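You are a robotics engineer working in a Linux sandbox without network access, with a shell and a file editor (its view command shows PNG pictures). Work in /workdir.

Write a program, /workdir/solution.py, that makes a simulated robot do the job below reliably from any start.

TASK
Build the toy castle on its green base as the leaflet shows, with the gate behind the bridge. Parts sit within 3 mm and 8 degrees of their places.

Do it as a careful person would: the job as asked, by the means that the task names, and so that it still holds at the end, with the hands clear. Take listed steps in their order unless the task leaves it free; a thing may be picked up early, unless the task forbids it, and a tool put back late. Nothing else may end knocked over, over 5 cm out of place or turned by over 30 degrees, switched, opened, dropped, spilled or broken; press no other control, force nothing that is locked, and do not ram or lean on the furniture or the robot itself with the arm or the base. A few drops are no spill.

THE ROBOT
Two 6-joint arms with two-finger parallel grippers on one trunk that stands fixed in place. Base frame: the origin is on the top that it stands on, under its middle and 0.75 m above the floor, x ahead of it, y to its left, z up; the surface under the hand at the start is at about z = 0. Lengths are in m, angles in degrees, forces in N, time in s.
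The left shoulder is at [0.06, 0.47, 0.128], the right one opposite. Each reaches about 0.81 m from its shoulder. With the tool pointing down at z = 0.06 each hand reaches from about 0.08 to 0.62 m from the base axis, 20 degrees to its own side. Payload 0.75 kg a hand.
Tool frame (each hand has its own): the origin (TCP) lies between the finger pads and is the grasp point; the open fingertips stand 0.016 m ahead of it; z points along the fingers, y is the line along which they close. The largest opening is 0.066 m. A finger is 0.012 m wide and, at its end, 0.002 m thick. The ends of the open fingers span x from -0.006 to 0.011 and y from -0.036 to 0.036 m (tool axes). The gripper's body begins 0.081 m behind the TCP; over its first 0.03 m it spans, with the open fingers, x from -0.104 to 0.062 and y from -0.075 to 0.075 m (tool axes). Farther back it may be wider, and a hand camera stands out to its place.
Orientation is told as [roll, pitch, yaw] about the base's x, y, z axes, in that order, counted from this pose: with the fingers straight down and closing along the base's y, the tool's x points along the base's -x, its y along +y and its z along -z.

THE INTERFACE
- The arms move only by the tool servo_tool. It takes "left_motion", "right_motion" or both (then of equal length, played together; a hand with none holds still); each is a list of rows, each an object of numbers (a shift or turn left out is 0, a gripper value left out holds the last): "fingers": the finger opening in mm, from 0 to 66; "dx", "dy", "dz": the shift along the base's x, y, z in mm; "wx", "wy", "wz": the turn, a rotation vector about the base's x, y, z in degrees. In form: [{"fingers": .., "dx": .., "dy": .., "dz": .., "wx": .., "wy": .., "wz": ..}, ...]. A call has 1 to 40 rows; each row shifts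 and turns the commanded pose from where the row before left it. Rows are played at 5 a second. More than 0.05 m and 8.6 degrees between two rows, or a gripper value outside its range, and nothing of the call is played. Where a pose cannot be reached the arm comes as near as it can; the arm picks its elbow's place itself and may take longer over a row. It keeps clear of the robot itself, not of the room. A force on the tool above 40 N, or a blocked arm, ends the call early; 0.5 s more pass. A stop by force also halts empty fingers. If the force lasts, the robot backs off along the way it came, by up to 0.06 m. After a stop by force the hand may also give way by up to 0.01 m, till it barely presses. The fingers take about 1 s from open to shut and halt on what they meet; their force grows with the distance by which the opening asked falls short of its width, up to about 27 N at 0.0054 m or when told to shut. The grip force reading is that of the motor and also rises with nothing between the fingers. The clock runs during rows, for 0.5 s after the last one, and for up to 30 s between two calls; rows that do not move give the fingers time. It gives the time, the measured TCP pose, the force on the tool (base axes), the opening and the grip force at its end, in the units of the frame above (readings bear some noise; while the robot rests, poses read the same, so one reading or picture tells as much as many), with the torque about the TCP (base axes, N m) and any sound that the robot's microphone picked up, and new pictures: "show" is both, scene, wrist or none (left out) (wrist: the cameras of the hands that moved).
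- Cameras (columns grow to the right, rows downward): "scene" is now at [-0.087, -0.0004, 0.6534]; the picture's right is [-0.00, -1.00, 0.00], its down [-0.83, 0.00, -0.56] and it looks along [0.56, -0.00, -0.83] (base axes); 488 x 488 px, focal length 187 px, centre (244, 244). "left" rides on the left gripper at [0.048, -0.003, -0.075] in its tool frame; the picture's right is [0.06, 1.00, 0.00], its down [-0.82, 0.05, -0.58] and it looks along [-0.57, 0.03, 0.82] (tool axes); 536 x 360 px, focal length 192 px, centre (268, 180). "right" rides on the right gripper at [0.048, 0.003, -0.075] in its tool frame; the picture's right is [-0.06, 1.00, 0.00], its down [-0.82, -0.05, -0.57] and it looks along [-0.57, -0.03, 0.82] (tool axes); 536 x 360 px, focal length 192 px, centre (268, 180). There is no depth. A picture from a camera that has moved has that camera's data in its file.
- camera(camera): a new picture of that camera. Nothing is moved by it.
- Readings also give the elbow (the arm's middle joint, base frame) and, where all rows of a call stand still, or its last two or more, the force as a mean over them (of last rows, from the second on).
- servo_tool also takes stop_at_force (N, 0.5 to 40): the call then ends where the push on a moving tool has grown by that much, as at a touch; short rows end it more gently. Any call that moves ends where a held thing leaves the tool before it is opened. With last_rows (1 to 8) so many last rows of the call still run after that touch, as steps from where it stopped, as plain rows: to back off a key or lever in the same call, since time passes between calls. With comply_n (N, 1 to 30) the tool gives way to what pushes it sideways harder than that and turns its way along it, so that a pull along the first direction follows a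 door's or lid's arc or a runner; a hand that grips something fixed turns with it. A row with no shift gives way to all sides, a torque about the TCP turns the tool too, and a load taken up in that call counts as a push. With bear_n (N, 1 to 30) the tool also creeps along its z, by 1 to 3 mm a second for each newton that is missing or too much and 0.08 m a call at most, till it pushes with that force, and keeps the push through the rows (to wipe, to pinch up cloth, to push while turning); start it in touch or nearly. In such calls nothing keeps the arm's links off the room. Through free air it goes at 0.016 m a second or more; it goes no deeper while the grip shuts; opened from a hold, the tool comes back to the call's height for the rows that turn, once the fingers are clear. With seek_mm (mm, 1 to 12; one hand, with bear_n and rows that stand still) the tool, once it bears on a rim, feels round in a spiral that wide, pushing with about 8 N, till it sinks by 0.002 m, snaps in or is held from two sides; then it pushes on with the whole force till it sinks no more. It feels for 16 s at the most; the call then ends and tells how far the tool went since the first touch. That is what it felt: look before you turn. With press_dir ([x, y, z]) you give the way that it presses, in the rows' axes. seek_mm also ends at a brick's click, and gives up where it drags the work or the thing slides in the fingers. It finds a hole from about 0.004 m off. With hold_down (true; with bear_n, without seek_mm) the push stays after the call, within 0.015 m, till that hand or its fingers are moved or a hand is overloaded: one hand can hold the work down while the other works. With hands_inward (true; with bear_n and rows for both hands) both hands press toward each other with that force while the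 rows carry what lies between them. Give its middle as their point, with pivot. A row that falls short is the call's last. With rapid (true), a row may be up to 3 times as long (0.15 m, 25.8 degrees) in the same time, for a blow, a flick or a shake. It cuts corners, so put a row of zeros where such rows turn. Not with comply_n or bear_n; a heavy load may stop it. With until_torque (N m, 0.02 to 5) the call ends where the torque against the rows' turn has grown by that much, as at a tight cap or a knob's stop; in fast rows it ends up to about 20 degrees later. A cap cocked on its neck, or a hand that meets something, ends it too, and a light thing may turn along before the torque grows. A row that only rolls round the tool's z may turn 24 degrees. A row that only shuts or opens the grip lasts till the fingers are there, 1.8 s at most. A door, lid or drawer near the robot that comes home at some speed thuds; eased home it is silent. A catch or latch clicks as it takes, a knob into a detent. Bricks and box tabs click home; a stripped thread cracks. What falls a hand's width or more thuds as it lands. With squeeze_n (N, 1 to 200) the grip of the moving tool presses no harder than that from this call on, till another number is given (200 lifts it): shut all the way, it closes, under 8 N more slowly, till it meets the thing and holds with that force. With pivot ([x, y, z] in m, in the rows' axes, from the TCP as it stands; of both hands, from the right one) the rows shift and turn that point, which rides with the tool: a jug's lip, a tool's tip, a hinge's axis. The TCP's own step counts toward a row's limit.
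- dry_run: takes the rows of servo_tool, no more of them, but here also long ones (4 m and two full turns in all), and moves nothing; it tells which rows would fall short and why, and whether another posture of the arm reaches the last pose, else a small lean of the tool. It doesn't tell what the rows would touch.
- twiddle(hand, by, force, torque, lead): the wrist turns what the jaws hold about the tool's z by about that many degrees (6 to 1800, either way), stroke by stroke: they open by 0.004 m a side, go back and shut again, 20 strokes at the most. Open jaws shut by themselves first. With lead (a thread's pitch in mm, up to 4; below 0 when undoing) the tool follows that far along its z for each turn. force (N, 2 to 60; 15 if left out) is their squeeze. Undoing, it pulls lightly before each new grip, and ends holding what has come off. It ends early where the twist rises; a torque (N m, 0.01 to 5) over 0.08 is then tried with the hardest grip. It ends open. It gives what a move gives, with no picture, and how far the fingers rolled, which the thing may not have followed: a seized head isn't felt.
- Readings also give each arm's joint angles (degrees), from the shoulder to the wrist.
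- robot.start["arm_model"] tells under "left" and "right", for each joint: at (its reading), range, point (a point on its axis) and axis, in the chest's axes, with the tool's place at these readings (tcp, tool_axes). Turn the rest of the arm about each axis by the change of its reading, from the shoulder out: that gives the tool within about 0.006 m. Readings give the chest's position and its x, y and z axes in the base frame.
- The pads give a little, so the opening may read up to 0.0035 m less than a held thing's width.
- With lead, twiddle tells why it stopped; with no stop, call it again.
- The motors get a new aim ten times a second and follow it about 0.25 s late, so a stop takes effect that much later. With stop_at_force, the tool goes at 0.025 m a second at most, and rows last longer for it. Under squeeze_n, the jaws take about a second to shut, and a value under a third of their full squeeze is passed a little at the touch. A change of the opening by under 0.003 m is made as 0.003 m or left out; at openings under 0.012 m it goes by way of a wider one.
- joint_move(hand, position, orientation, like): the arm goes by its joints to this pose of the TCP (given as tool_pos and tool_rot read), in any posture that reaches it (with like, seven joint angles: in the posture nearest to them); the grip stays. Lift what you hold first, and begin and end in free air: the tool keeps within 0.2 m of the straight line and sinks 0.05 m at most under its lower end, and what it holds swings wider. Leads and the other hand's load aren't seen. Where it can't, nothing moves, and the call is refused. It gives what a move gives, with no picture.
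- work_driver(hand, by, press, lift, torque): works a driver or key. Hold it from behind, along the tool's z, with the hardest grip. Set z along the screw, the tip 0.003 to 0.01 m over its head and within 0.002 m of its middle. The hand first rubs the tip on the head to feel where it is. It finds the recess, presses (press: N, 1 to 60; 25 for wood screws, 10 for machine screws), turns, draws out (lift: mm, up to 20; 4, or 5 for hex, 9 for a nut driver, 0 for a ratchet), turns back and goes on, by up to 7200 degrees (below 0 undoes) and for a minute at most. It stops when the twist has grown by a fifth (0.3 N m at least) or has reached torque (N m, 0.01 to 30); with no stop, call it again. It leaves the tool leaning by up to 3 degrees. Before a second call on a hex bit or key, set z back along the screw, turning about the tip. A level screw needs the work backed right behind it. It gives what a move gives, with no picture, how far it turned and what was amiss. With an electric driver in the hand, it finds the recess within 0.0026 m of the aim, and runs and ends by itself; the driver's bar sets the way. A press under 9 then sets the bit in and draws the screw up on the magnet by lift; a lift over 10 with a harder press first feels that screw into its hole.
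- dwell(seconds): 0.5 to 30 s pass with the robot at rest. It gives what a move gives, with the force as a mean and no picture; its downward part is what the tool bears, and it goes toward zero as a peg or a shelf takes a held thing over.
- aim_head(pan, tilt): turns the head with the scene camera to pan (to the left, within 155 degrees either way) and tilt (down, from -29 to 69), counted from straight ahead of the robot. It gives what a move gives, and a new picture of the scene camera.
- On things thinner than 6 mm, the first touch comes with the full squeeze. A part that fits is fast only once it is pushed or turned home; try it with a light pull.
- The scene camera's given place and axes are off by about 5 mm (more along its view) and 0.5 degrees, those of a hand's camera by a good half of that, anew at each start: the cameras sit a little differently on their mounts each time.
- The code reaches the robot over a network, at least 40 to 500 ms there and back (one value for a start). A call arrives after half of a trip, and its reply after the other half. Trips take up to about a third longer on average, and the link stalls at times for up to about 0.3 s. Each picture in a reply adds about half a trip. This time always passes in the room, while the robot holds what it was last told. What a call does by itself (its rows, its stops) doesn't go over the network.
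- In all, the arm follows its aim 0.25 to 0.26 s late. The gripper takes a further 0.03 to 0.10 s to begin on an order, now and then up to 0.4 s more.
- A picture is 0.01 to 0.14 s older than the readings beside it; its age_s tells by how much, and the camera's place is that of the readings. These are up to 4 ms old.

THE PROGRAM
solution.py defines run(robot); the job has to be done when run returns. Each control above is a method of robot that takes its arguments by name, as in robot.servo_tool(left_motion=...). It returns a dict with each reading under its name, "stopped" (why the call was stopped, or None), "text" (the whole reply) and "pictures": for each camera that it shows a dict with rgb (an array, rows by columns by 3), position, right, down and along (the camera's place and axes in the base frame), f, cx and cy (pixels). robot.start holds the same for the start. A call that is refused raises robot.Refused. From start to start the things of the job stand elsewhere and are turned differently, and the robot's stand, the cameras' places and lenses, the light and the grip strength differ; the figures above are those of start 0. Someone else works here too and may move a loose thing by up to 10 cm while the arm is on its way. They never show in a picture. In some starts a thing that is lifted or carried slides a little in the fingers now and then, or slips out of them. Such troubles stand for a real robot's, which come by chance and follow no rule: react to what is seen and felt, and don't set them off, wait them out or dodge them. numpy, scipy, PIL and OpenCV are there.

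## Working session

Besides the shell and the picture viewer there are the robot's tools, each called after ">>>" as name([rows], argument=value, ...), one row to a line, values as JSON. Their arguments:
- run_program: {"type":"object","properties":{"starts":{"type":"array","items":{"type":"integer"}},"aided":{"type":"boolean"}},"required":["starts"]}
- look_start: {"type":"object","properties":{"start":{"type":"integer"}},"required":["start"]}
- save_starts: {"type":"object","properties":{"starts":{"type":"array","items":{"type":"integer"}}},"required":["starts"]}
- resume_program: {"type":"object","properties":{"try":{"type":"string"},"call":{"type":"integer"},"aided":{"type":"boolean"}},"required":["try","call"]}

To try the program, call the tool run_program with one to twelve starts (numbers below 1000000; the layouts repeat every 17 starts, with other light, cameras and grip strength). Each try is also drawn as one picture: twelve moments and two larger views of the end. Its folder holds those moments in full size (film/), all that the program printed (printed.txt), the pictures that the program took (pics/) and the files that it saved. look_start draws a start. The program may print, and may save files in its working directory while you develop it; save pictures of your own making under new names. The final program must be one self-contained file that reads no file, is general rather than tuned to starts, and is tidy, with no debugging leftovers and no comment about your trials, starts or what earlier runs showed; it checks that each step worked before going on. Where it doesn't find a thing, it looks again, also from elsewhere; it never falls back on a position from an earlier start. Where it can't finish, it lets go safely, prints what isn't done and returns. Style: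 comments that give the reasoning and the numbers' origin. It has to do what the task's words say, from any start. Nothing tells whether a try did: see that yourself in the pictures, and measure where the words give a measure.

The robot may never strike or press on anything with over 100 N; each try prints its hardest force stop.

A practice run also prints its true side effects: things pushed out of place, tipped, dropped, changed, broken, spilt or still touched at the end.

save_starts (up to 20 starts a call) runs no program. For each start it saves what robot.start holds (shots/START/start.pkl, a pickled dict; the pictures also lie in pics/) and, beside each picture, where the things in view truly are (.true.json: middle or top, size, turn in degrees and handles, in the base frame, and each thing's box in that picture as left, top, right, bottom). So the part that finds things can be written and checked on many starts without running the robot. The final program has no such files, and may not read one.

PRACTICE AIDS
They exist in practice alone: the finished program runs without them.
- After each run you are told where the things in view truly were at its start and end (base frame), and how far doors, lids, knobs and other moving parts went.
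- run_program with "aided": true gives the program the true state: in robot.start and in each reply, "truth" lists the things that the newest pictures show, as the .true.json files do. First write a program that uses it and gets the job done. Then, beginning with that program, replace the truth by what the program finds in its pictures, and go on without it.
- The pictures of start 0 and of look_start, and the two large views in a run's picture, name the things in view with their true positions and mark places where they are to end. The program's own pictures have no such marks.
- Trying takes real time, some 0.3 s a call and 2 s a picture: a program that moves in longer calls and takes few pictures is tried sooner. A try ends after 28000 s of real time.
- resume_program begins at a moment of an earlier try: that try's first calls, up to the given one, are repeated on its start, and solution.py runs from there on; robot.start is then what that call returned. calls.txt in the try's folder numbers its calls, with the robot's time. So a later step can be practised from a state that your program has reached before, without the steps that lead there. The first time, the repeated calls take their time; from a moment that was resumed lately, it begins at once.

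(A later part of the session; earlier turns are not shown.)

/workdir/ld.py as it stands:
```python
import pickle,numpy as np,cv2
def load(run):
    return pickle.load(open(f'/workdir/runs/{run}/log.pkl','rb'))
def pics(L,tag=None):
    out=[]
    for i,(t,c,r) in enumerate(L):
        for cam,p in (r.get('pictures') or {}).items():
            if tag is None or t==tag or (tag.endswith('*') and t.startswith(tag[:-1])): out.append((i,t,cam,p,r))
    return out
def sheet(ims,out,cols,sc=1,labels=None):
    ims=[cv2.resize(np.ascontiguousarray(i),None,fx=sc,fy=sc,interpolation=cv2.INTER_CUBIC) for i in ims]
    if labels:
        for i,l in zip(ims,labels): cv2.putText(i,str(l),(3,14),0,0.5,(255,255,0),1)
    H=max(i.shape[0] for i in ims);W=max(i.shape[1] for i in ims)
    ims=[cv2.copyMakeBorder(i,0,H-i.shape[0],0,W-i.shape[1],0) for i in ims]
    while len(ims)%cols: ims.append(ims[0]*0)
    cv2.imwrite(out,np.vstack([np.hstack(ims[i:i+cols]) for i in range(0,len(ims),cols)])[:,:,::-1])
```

View /workdir/tmp/a.png

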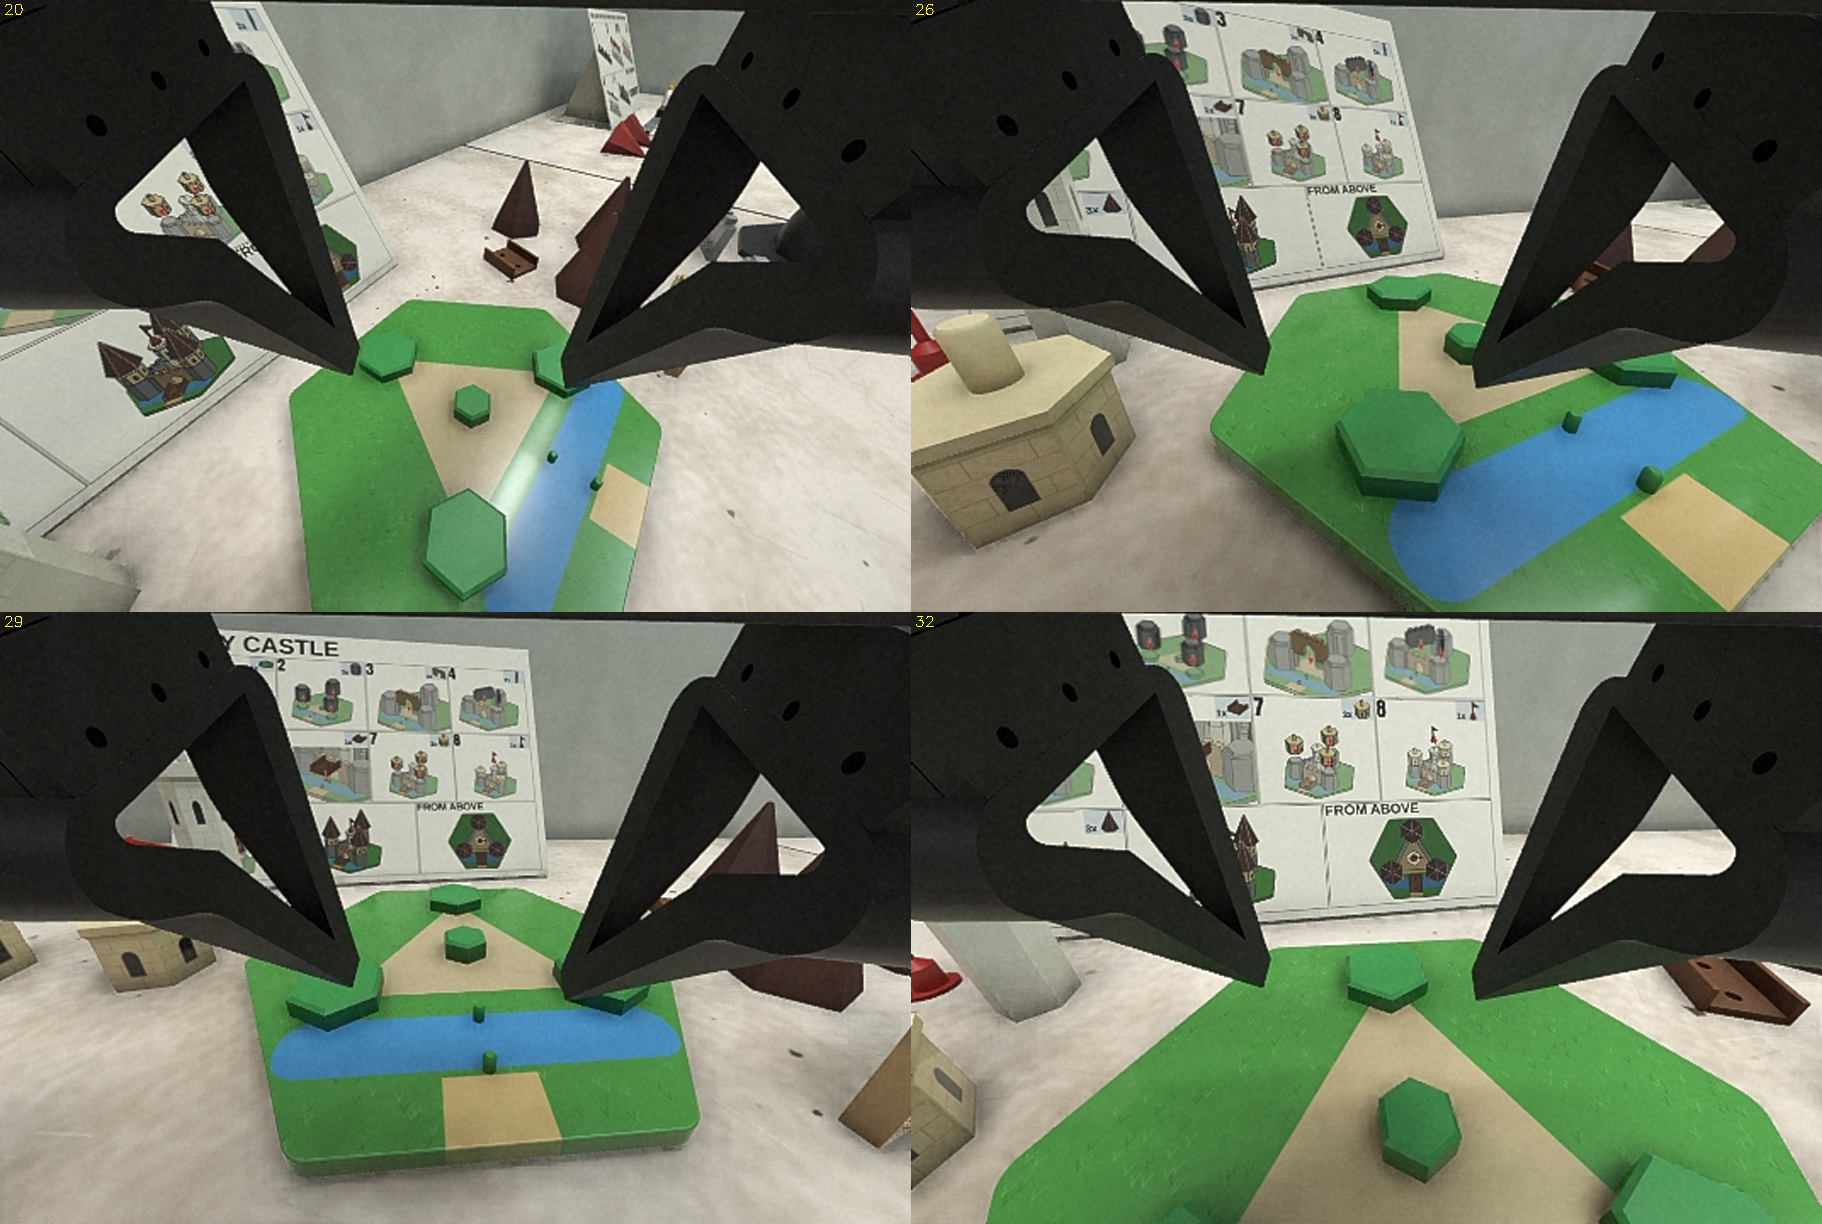

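```bash
cd /workdir; cat >> ld.py <<'E'
def grid(im,x0,y0,x1,y1,sc,ga=1.0,step=20):
    """upright crop with pixel grid (upright coords: u'=536-u, v'=360-v; pixel edges at integers)"""
    c=(255*(im[::-1,::-1][y0:y1,x0:x1]/255.)**ga).astype('u1')
    c=cv2.resize(c,None,fx=sc,fy=sc,interpolation=cv2.INTER_CUBIC)
    for x in range(-(-x0//step)*step,x1,step):
        cv2.putText(c,str(x),(int((x-x0)*sc)-10,10),0,0.35,(255,255,0),1)
        for y in range(-(-y0//step)*step,y1,step): cv2.circle(c,(int((x-x0)*sc),int((y-y0)*sc)),1,(0,255,255),-1)
    for y in range(-(-y0//step)*step,y1,step): cv2.putText(c,str(y),(0,int((y-y0)*sc)+4),0,0.35,(255,255,0),1)
    return c
E
python3 - <<'E'
import sys; sys.path.insert(0,'/workdir')
from ld import *
L=load('004_start1')
a=pics(L,'tower_pre')[0]; b=pics(L,'flag_held')[0]
print(a[4]['left_grip_width'],b[4]['left_grip_width'])
sheet([grid(a[3]['rgb'],0,0,280,260,3,0.5),grid(b[3]['rgb'],0,0,280,260,3,0.5)],'/workdir/tmp/a.png',2)
E
```

```text
Traceback (most recent call last):
  File "<stdin>", line 5, in <module>
KeyError: 'left_grip_width'
```

View /workdir/tmp/a.png

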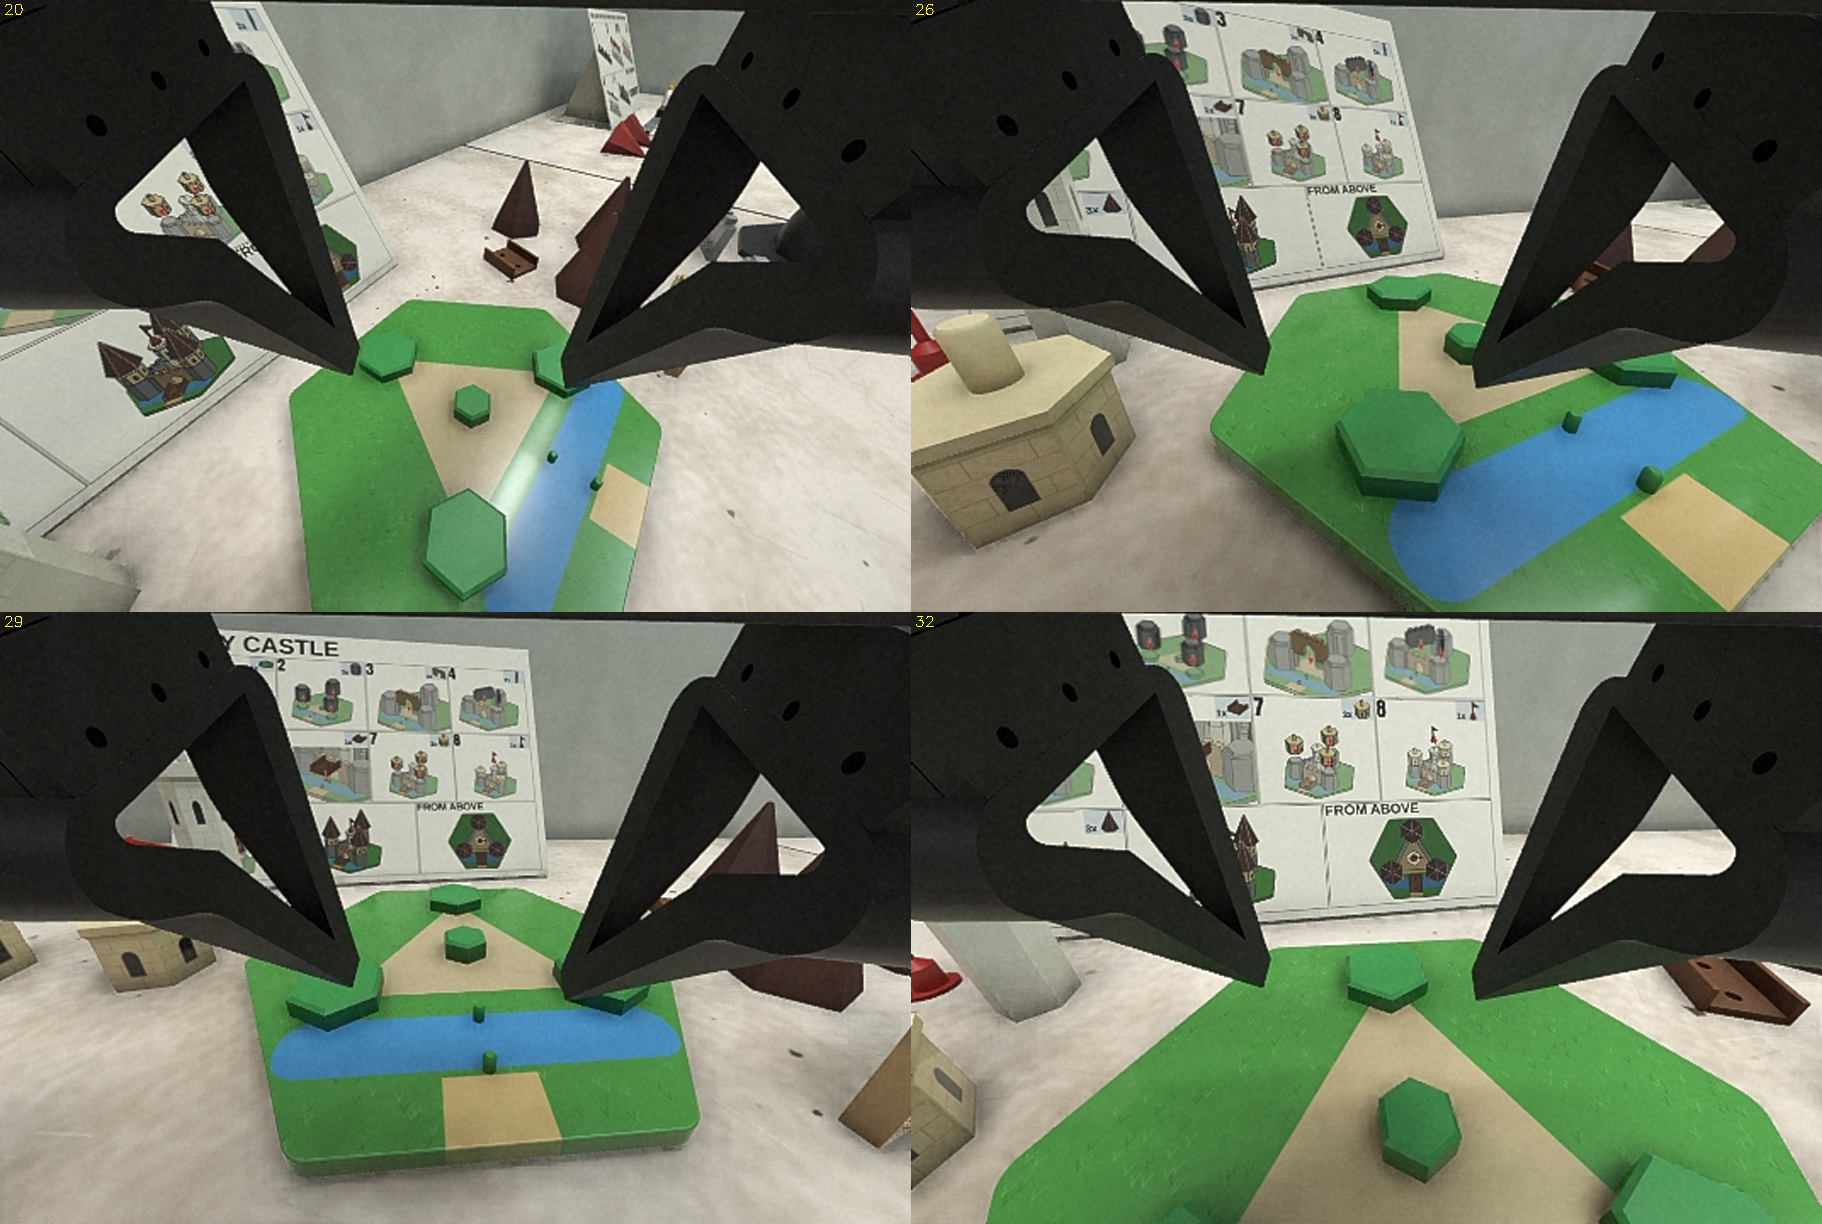

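```bash
cd /workdir; python3 - <<'E'
import re
s=open('ld.py').read()
s=s.replace("""    return pickle.load(open(f'/workdir/runs/{run}/log.pkl','rb'))""","""    L=pickle.load(open(f'/workdir/runs/{run}/log.pkl','rb')); last={}; out=[]
    for t,c,r in L:
        last={**last,'pictures':{},**r}; out.append((t,c,last))
    return out""")
open('ld.py','w').write(s)
E
python3 - <<'E'
import sys; sys.path.insert(0,'/workdir')
from ld import *
L=load('004_start1')
a=pics(L,'tower_pre')[0]; b=pics(L,'flag_held')[0]
print(a[4]['left_grip_width'],b[4]['left_grip_width'], a[4]['text'])
sheet([grid(a[3]['rgb'],0,0,280,260,3,0.5),grid(b[3]['rgb'],0,0,280,260,3,0.5)],'/workdir/tmp/b.png',2)
E
```

```text
0.066 0.0138 taken
```

View /workdir/tmp/b.png

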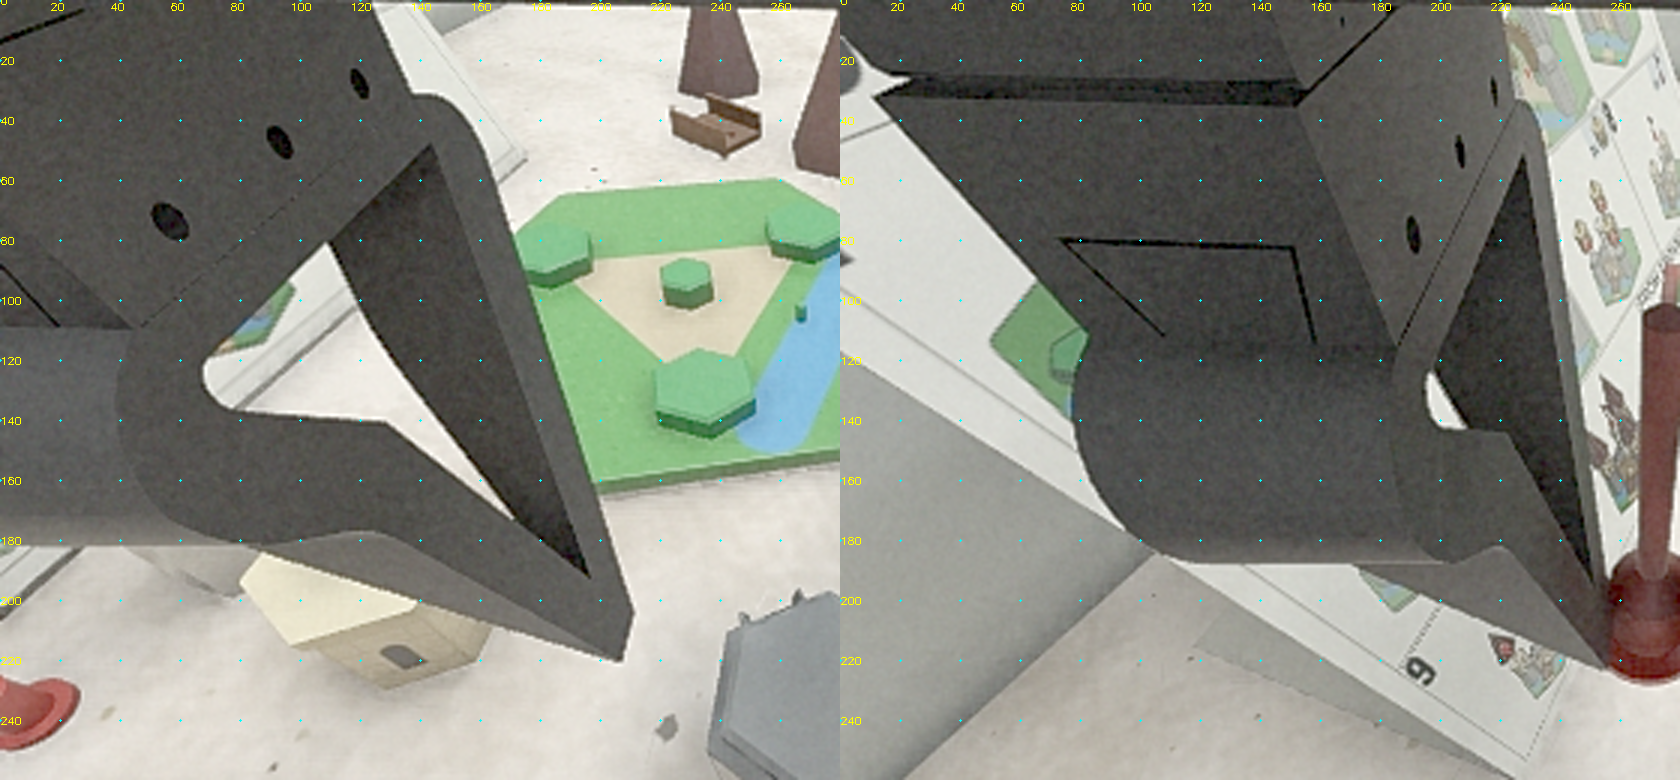

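```bash
mkdir -p /workdir/src; cd /workdir; cat > src/a_geom.py <<'E'
import itertools

import cv2
import numpy as np
from scipy.spatial import ConvexHull, cKDTree
from scipy.spatial.transform import Rotation

# ---------------------------------------------------------------------------------------------
# Poses. Lengths are in mm and angles in degrees throughout; a pose is a 4 x 4 matrix.
# ---------------------------------------------------------------------------------------------

UP = np.array([0.0, 0.0, 1.0])


def turn(*rotvec):
    """Rotation matrix of a rotation vector."""
    return cv2.Rodrigues(np.radians(np.array(rotvec, float).reshape(3)))[0]


def rotvec(R):
    return np.degrees(Rotation.from_matrix(R[:3, :3]).as_rotvec())


def pose(p=(0, 0, 0), R=None, yaw=0.0):
    T = np.eye(4)
    T[:3, :3] = turn(0, 0, yaw) if R is None else R
    T[:3, 3] = p
    return T


def inverse(T):
    return pose(-T[:3, :3].T @ T[:3, 3], T[:3, :3].T)


def carry(T, points):
    return np.asarray(points, float) @ T[:3, :3].T + T[:3, 3]


def shifted(T, shift):
    return pose(T[:3, 3] + shift, T[:3, :3])


def nudge(step, pivot):
    """The motion that turns by step[3:] about the pivot and then shifts by step[:3]."""
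    R = turn(step[3:])
    return pose(pivot + step[:3] - R @ pivot, R)


def offset(A, B):
    """Shift and turn that lead from pose A to pose B, as six numbers."""
    return np.r_[B[:3, 3] - A[:3, 3], rotvec(B[:3, :3] @ A[:3, :3].T)]


def between(A, B, share):
    return nudge(share * offset(A, B), A[:3, 3]) @ A


def norm(v):
    return float(np.linalg.norm(v))


def unit(v):
    return v / np.maximum(np.linalg.norm(v, axis=-1, keepdims=True), 1e-9)


def yaw_of(T):
    return float(np.degrees(np.arctan2(T[1, 0], T[0, 0])))


def lean_of(T):
    return float(np.degrees(np.arccos(np.clip(T[2, 2], -1, 1))))


# ---------------------------------------------------------------------------------------------
# Shapes: unions of convex solids, with points along their edges to look for in the pictures.
# ---------------------------------------------------------------------------------------------

class Solid:
    """Convex hull of some corners. The side edges of a round one only show as its outline."""

    def __init__(self, corners, colour, round_=False):
        self.corners = np.asarray(corners, float)
        self.colour, self.round = colour, round_
        planes = []
        for plane in ConvexHull(self.corners).equations:
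            if not any(np.allclose(plane, known, atol=1e-5) for known in planes):
                planes.append(plane)
        self.planes = np.array(planes)
        self.middle = (self.corners.min(0) + self.corners.max(0)) / 2
        self.radius = np.linalg.norm(self.corners - self.middle, axis=1).max()

    def distance(self, points):
        """Signed distance, exact in front of a face and a little short near edges."""
        return (points @ self.planes[:, :3].T + self.planes[:, 3]).max(-1)

    def edges(self):
        on = np.abs(self.corners @ self.planes[:, :3].T + self.planes[:, 3]) < 1e-4
        for i, j in itertools.combinations(range(len(self.corners)), 2):
            faces = np.flatnonzero(on[i] & on[j])
            if len(faces) == 2:
                yield self.corners[i], self.corners[j], *self.planes[faces, :3]


class Shape:
    """Solids plus painted lines (start, end, normal of the face that bears them)."""

    def __init__(self, solids, lines=(), spacing=2.0):
        self.solids = solids
        self.corners = np.vstack([s.corners for s in solids])
        self.middle = (self.corners.min(0) + self.corners.max(0)) / 2
        self.radius = np.linalg.norm(self.corners - self.middle, axis=1).max()
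        edges = [(*edge, s.round and edge[2] @ edge[3] > 0.85) for s in solids for edge in s.edges()]
        edges += [(a, b, n, n, False) for a, b, n in np.array(lines, float).reshape(-1, 3, 3)]
        rows = []
        for k, (a, b, left, right, soft) in enumerate(edges):
            count = max(1, round(norm(b - a) / spacing))
            for share in (np.arange(count) + 0.5) / count:
                rows.append([*(a + share * (b - a)), *(b - a) / count, *left, *right, soft, k])
        rows = np.array(rows)
        # Probe a small circle round each point. Where solids meet flush, or the point is buried,
        # there is no edge to see; elsewhere the free probes tell the way out of the material.
        along = unit(rows[:, 3:6])
        angles = np.radians(np.arange(24) * 15 + 4)[:, None, None]
        circle = np.cos(angles) * rows[:, 6:9] + np.sin(angles) * np.cross(along, rows[:, 6:9])
        free = self.distance(rows[:, :3] + 0.1 * circle) > 0
        painted = (rows[:, 6:9] == rows[:, 9:12]).all(1)
        real = (free.sum(0) > 1) & ((free.sum(0) != 12) | painted)
        rows = rows[real]
        self.points, self.steps = rows[:, :3], rows[:, 3:6]
        self.left, self.right = rows[:, 6:9], rows[:, 9:12]
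        self.soft, self.edge = rows[:, 12] > 0, rows[:, 13].astype(int)
        self.out = unit((circle * free[..., None]).sum(0))[real]

    def distance(self, points):
        return np.min([s.distance(points) for s in self.solids], axis=0)

    def cast(self, eye, rays):
        """Where each ray eye + t * ray first meets the shape: t, or infinity, and the solid."""
        depth, which = np.full(len(rays), np.inf), np.full(len(rays), -1)
        ways = unit(rays)
        for k, solid in enumerate(self.solids):
            to = solid.middle - eye
            near = np.flatnonzero(to @ to - np.maximum(ways @ to, 0) ** 2 < solid.radius ** 2)
            if near.size:
                rate = rays[near] @ solid.planes[:, :3].T
                rate[rate == 0] = 1e-12
                t = -(solid.planes[:, :3] @ eye + solid.planes[:, 3]) / rate
                enter = np.where(rate < 0, t, 0).max(1)
                hit = (enter < np.where(rate > 0, t, np.inf).min(1)) & (enter < depth[near])
                depth[near[hit]], which[near[hit]] = enter[hit], k
        return depth, which


def rings(levels, sides=6, at=(0, 0), phase=0.0):
    """Corners of regular polygons given as (z, width); the first corner points along x."""
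    angles = np.radians(phase + np.arange(sides) * 360 / sides)
    stretch = 1 / np.cos(np.pi / 6) if sides == 6 else 1.0  # hexagons are measured across flats
    return [(at[0] + stretch * width / 2 * np.cos(a), at[1] + stretch * width / 2 * np.sin(a), z)
            for z, width in levels for a in (angles if width else angles[:1])]


def hexagon(colour, *levels, **where):
    return Solid(rings(levels, **where), colour)


def cylinder(colour, *levels, **where):
    return Solid(rings(levels, 16, **where), colour, True)


def box(colour, xs, ys, zs):
    return Solid(list(itertools.product(xs, ys, zs)), colour)


def polyline(points, normal):
    return [(a, b, normal) for a, b in zip(points[:-1], points[1:])]
E
cat > dev/tri.py <<'E'
import sys; sys.path.insert(0,'/workdir'); sys.path.insert(0,'/workdir/src')
from ld import *
from a_geom import *
R0=np.diag([-1.,1,-1])
def tool(r,h): return pose(np.array(r[h+'_tool_pos'])*1000,Rotation.from_euler('xyz',r[h+'_tool_rot'],degrees=True).as_matrix()@R0)
def campose(p): return pose(np.array(p['position'])*1000,np.array([p['right'],p['down'],p['along']]).T)
if __name__=='__main__':
    np.set_printoptions(precision=4,suppress=True)
    for s in range(0,17,4):
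        d=pickle.load(open(f'/workdir/shots/{s}/start.pkl','rb'))
        for h in('left','right'): M=inverse(tool(d,h))@campose(d['pictures'][h]); print(s,h,M[:3,3].round(1),M[:3,2],M[:3,0])
    M=inverse(tool(d,'left'))@campose(d['pictures']['left'])
    def ray(u,v): return M[:3,:3]@[(536-u-268)/191.7,(360-v-180)/191.7,1]
    for n,a,b in [('tipnear',(207,220.5),(255,222.5)),('tipfar',(211,204),(256.5,205.5)),('top',(161,52),(231.5,55)),('c',(137,31),(222,33.5)),('hole top',(143.7,47.5),(227.5,51.5)),('hole tip',(196.5,192),(250,194)),('knee',(128.5,140.5),(222.5,144)),('scr',(56.5,73.5),(191,78)),('knee2',(124,177),(220,181.5)),('rnd',(39,137),(184,142))]:
        ra,rb=ray(*a),ray(*b); A=np.c_[ra,-rb]; t=np.linalg.lstsq(A,np.array([0,(66-13.8)/2,0]),rcond=None)
        print(n,(M[:3,3]+ra*t[0][0]).round(1),np.sqrt(t[1]).round(2))
    ims=[]
    for h in ('left','right'):
        acc=0
        for s in range(17):
            d=pickle.load(open(f'/workdir/shots/{s}/start.pkl','rb')); g=d['pictures'][h]['rgb'].max(2).astype('f4')
            acc=acc+(g<55)/17
        ims.append(np.dstack([(acc*255).astype('u1')]*3)[::-1,::-1][:260])
    sheet(ims,'/workdir/tmp/a.png',2,1.5)
E
python3 dev/tri.py
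```

```text
0 left [ 47.3  -3.5 -75.8] [-0.5743  0.0348  0.8179] [ 0.0593  0.9982 -0.0008]
0 right [ 47.2   2.7 -75.6] [-0.5736 -0.0334  0.8184] [-0.0598  0.9982 -0.0011]
4 left [ 47.3  -2.4 -75.6] [-0.5738  0.0348  0.8183] [ 0.0591  0.9983 -0.0009]
4 right [ 47.5   3.1 -75.4] [-0.5735 -0.0342  0.8184] [-0.0598  0.9983 -0.0002]
8 left [ 47.3  -1.9 -76.1] [-0.5742  0.0311  0.8181] [0.0578 0.9983 0.0026]
8 right [ 47.8   3.2 -75.2] [-0.573  -0.0379  0.8186] [-0.0625  0.9981  0.0026]
12 left [ 48.2  -3.6 -75.8] [-0.5733  0.0343  0.8186] [ 0.0586  0.9982 -0.0008]
12 right [ 47.5   2.4 -75.6] [-0.5731 -0.0353  0.8186] [-0.0612  0.9982  0.0002]
16 left [ 47.1  -3.6 -75.8] [-0.5735  0.034   0.8184] [0.06   0.9982 0.0005]
16 right [ 47.3   3.2 -75.5] [-0.5743 -0.0343  0.818 ] [-0.0592  0.9982  0.0003]
tipnear [ 7.4 31.8 21.9] [0.39]
tipfar [-2.6 32.  21.9] [0.54]
top [-29.4  40.3 -45.1] [0.33]
c [-21.   40.4 -54.1] [0.12]
hole top [-18.   38.8 -50.8] [0.45]
hole tip [ 0.5 33.9  3.8] [0.38]
knee [ 10.3  37.  -38.9] [0.16]
scr [ 11.9  39.  -57.5] [0.04]
knee2 [ 19.2  36.8 -34. ] [0.08]
rnd [ 23.9  38.3 -52.4] [0.22]
```

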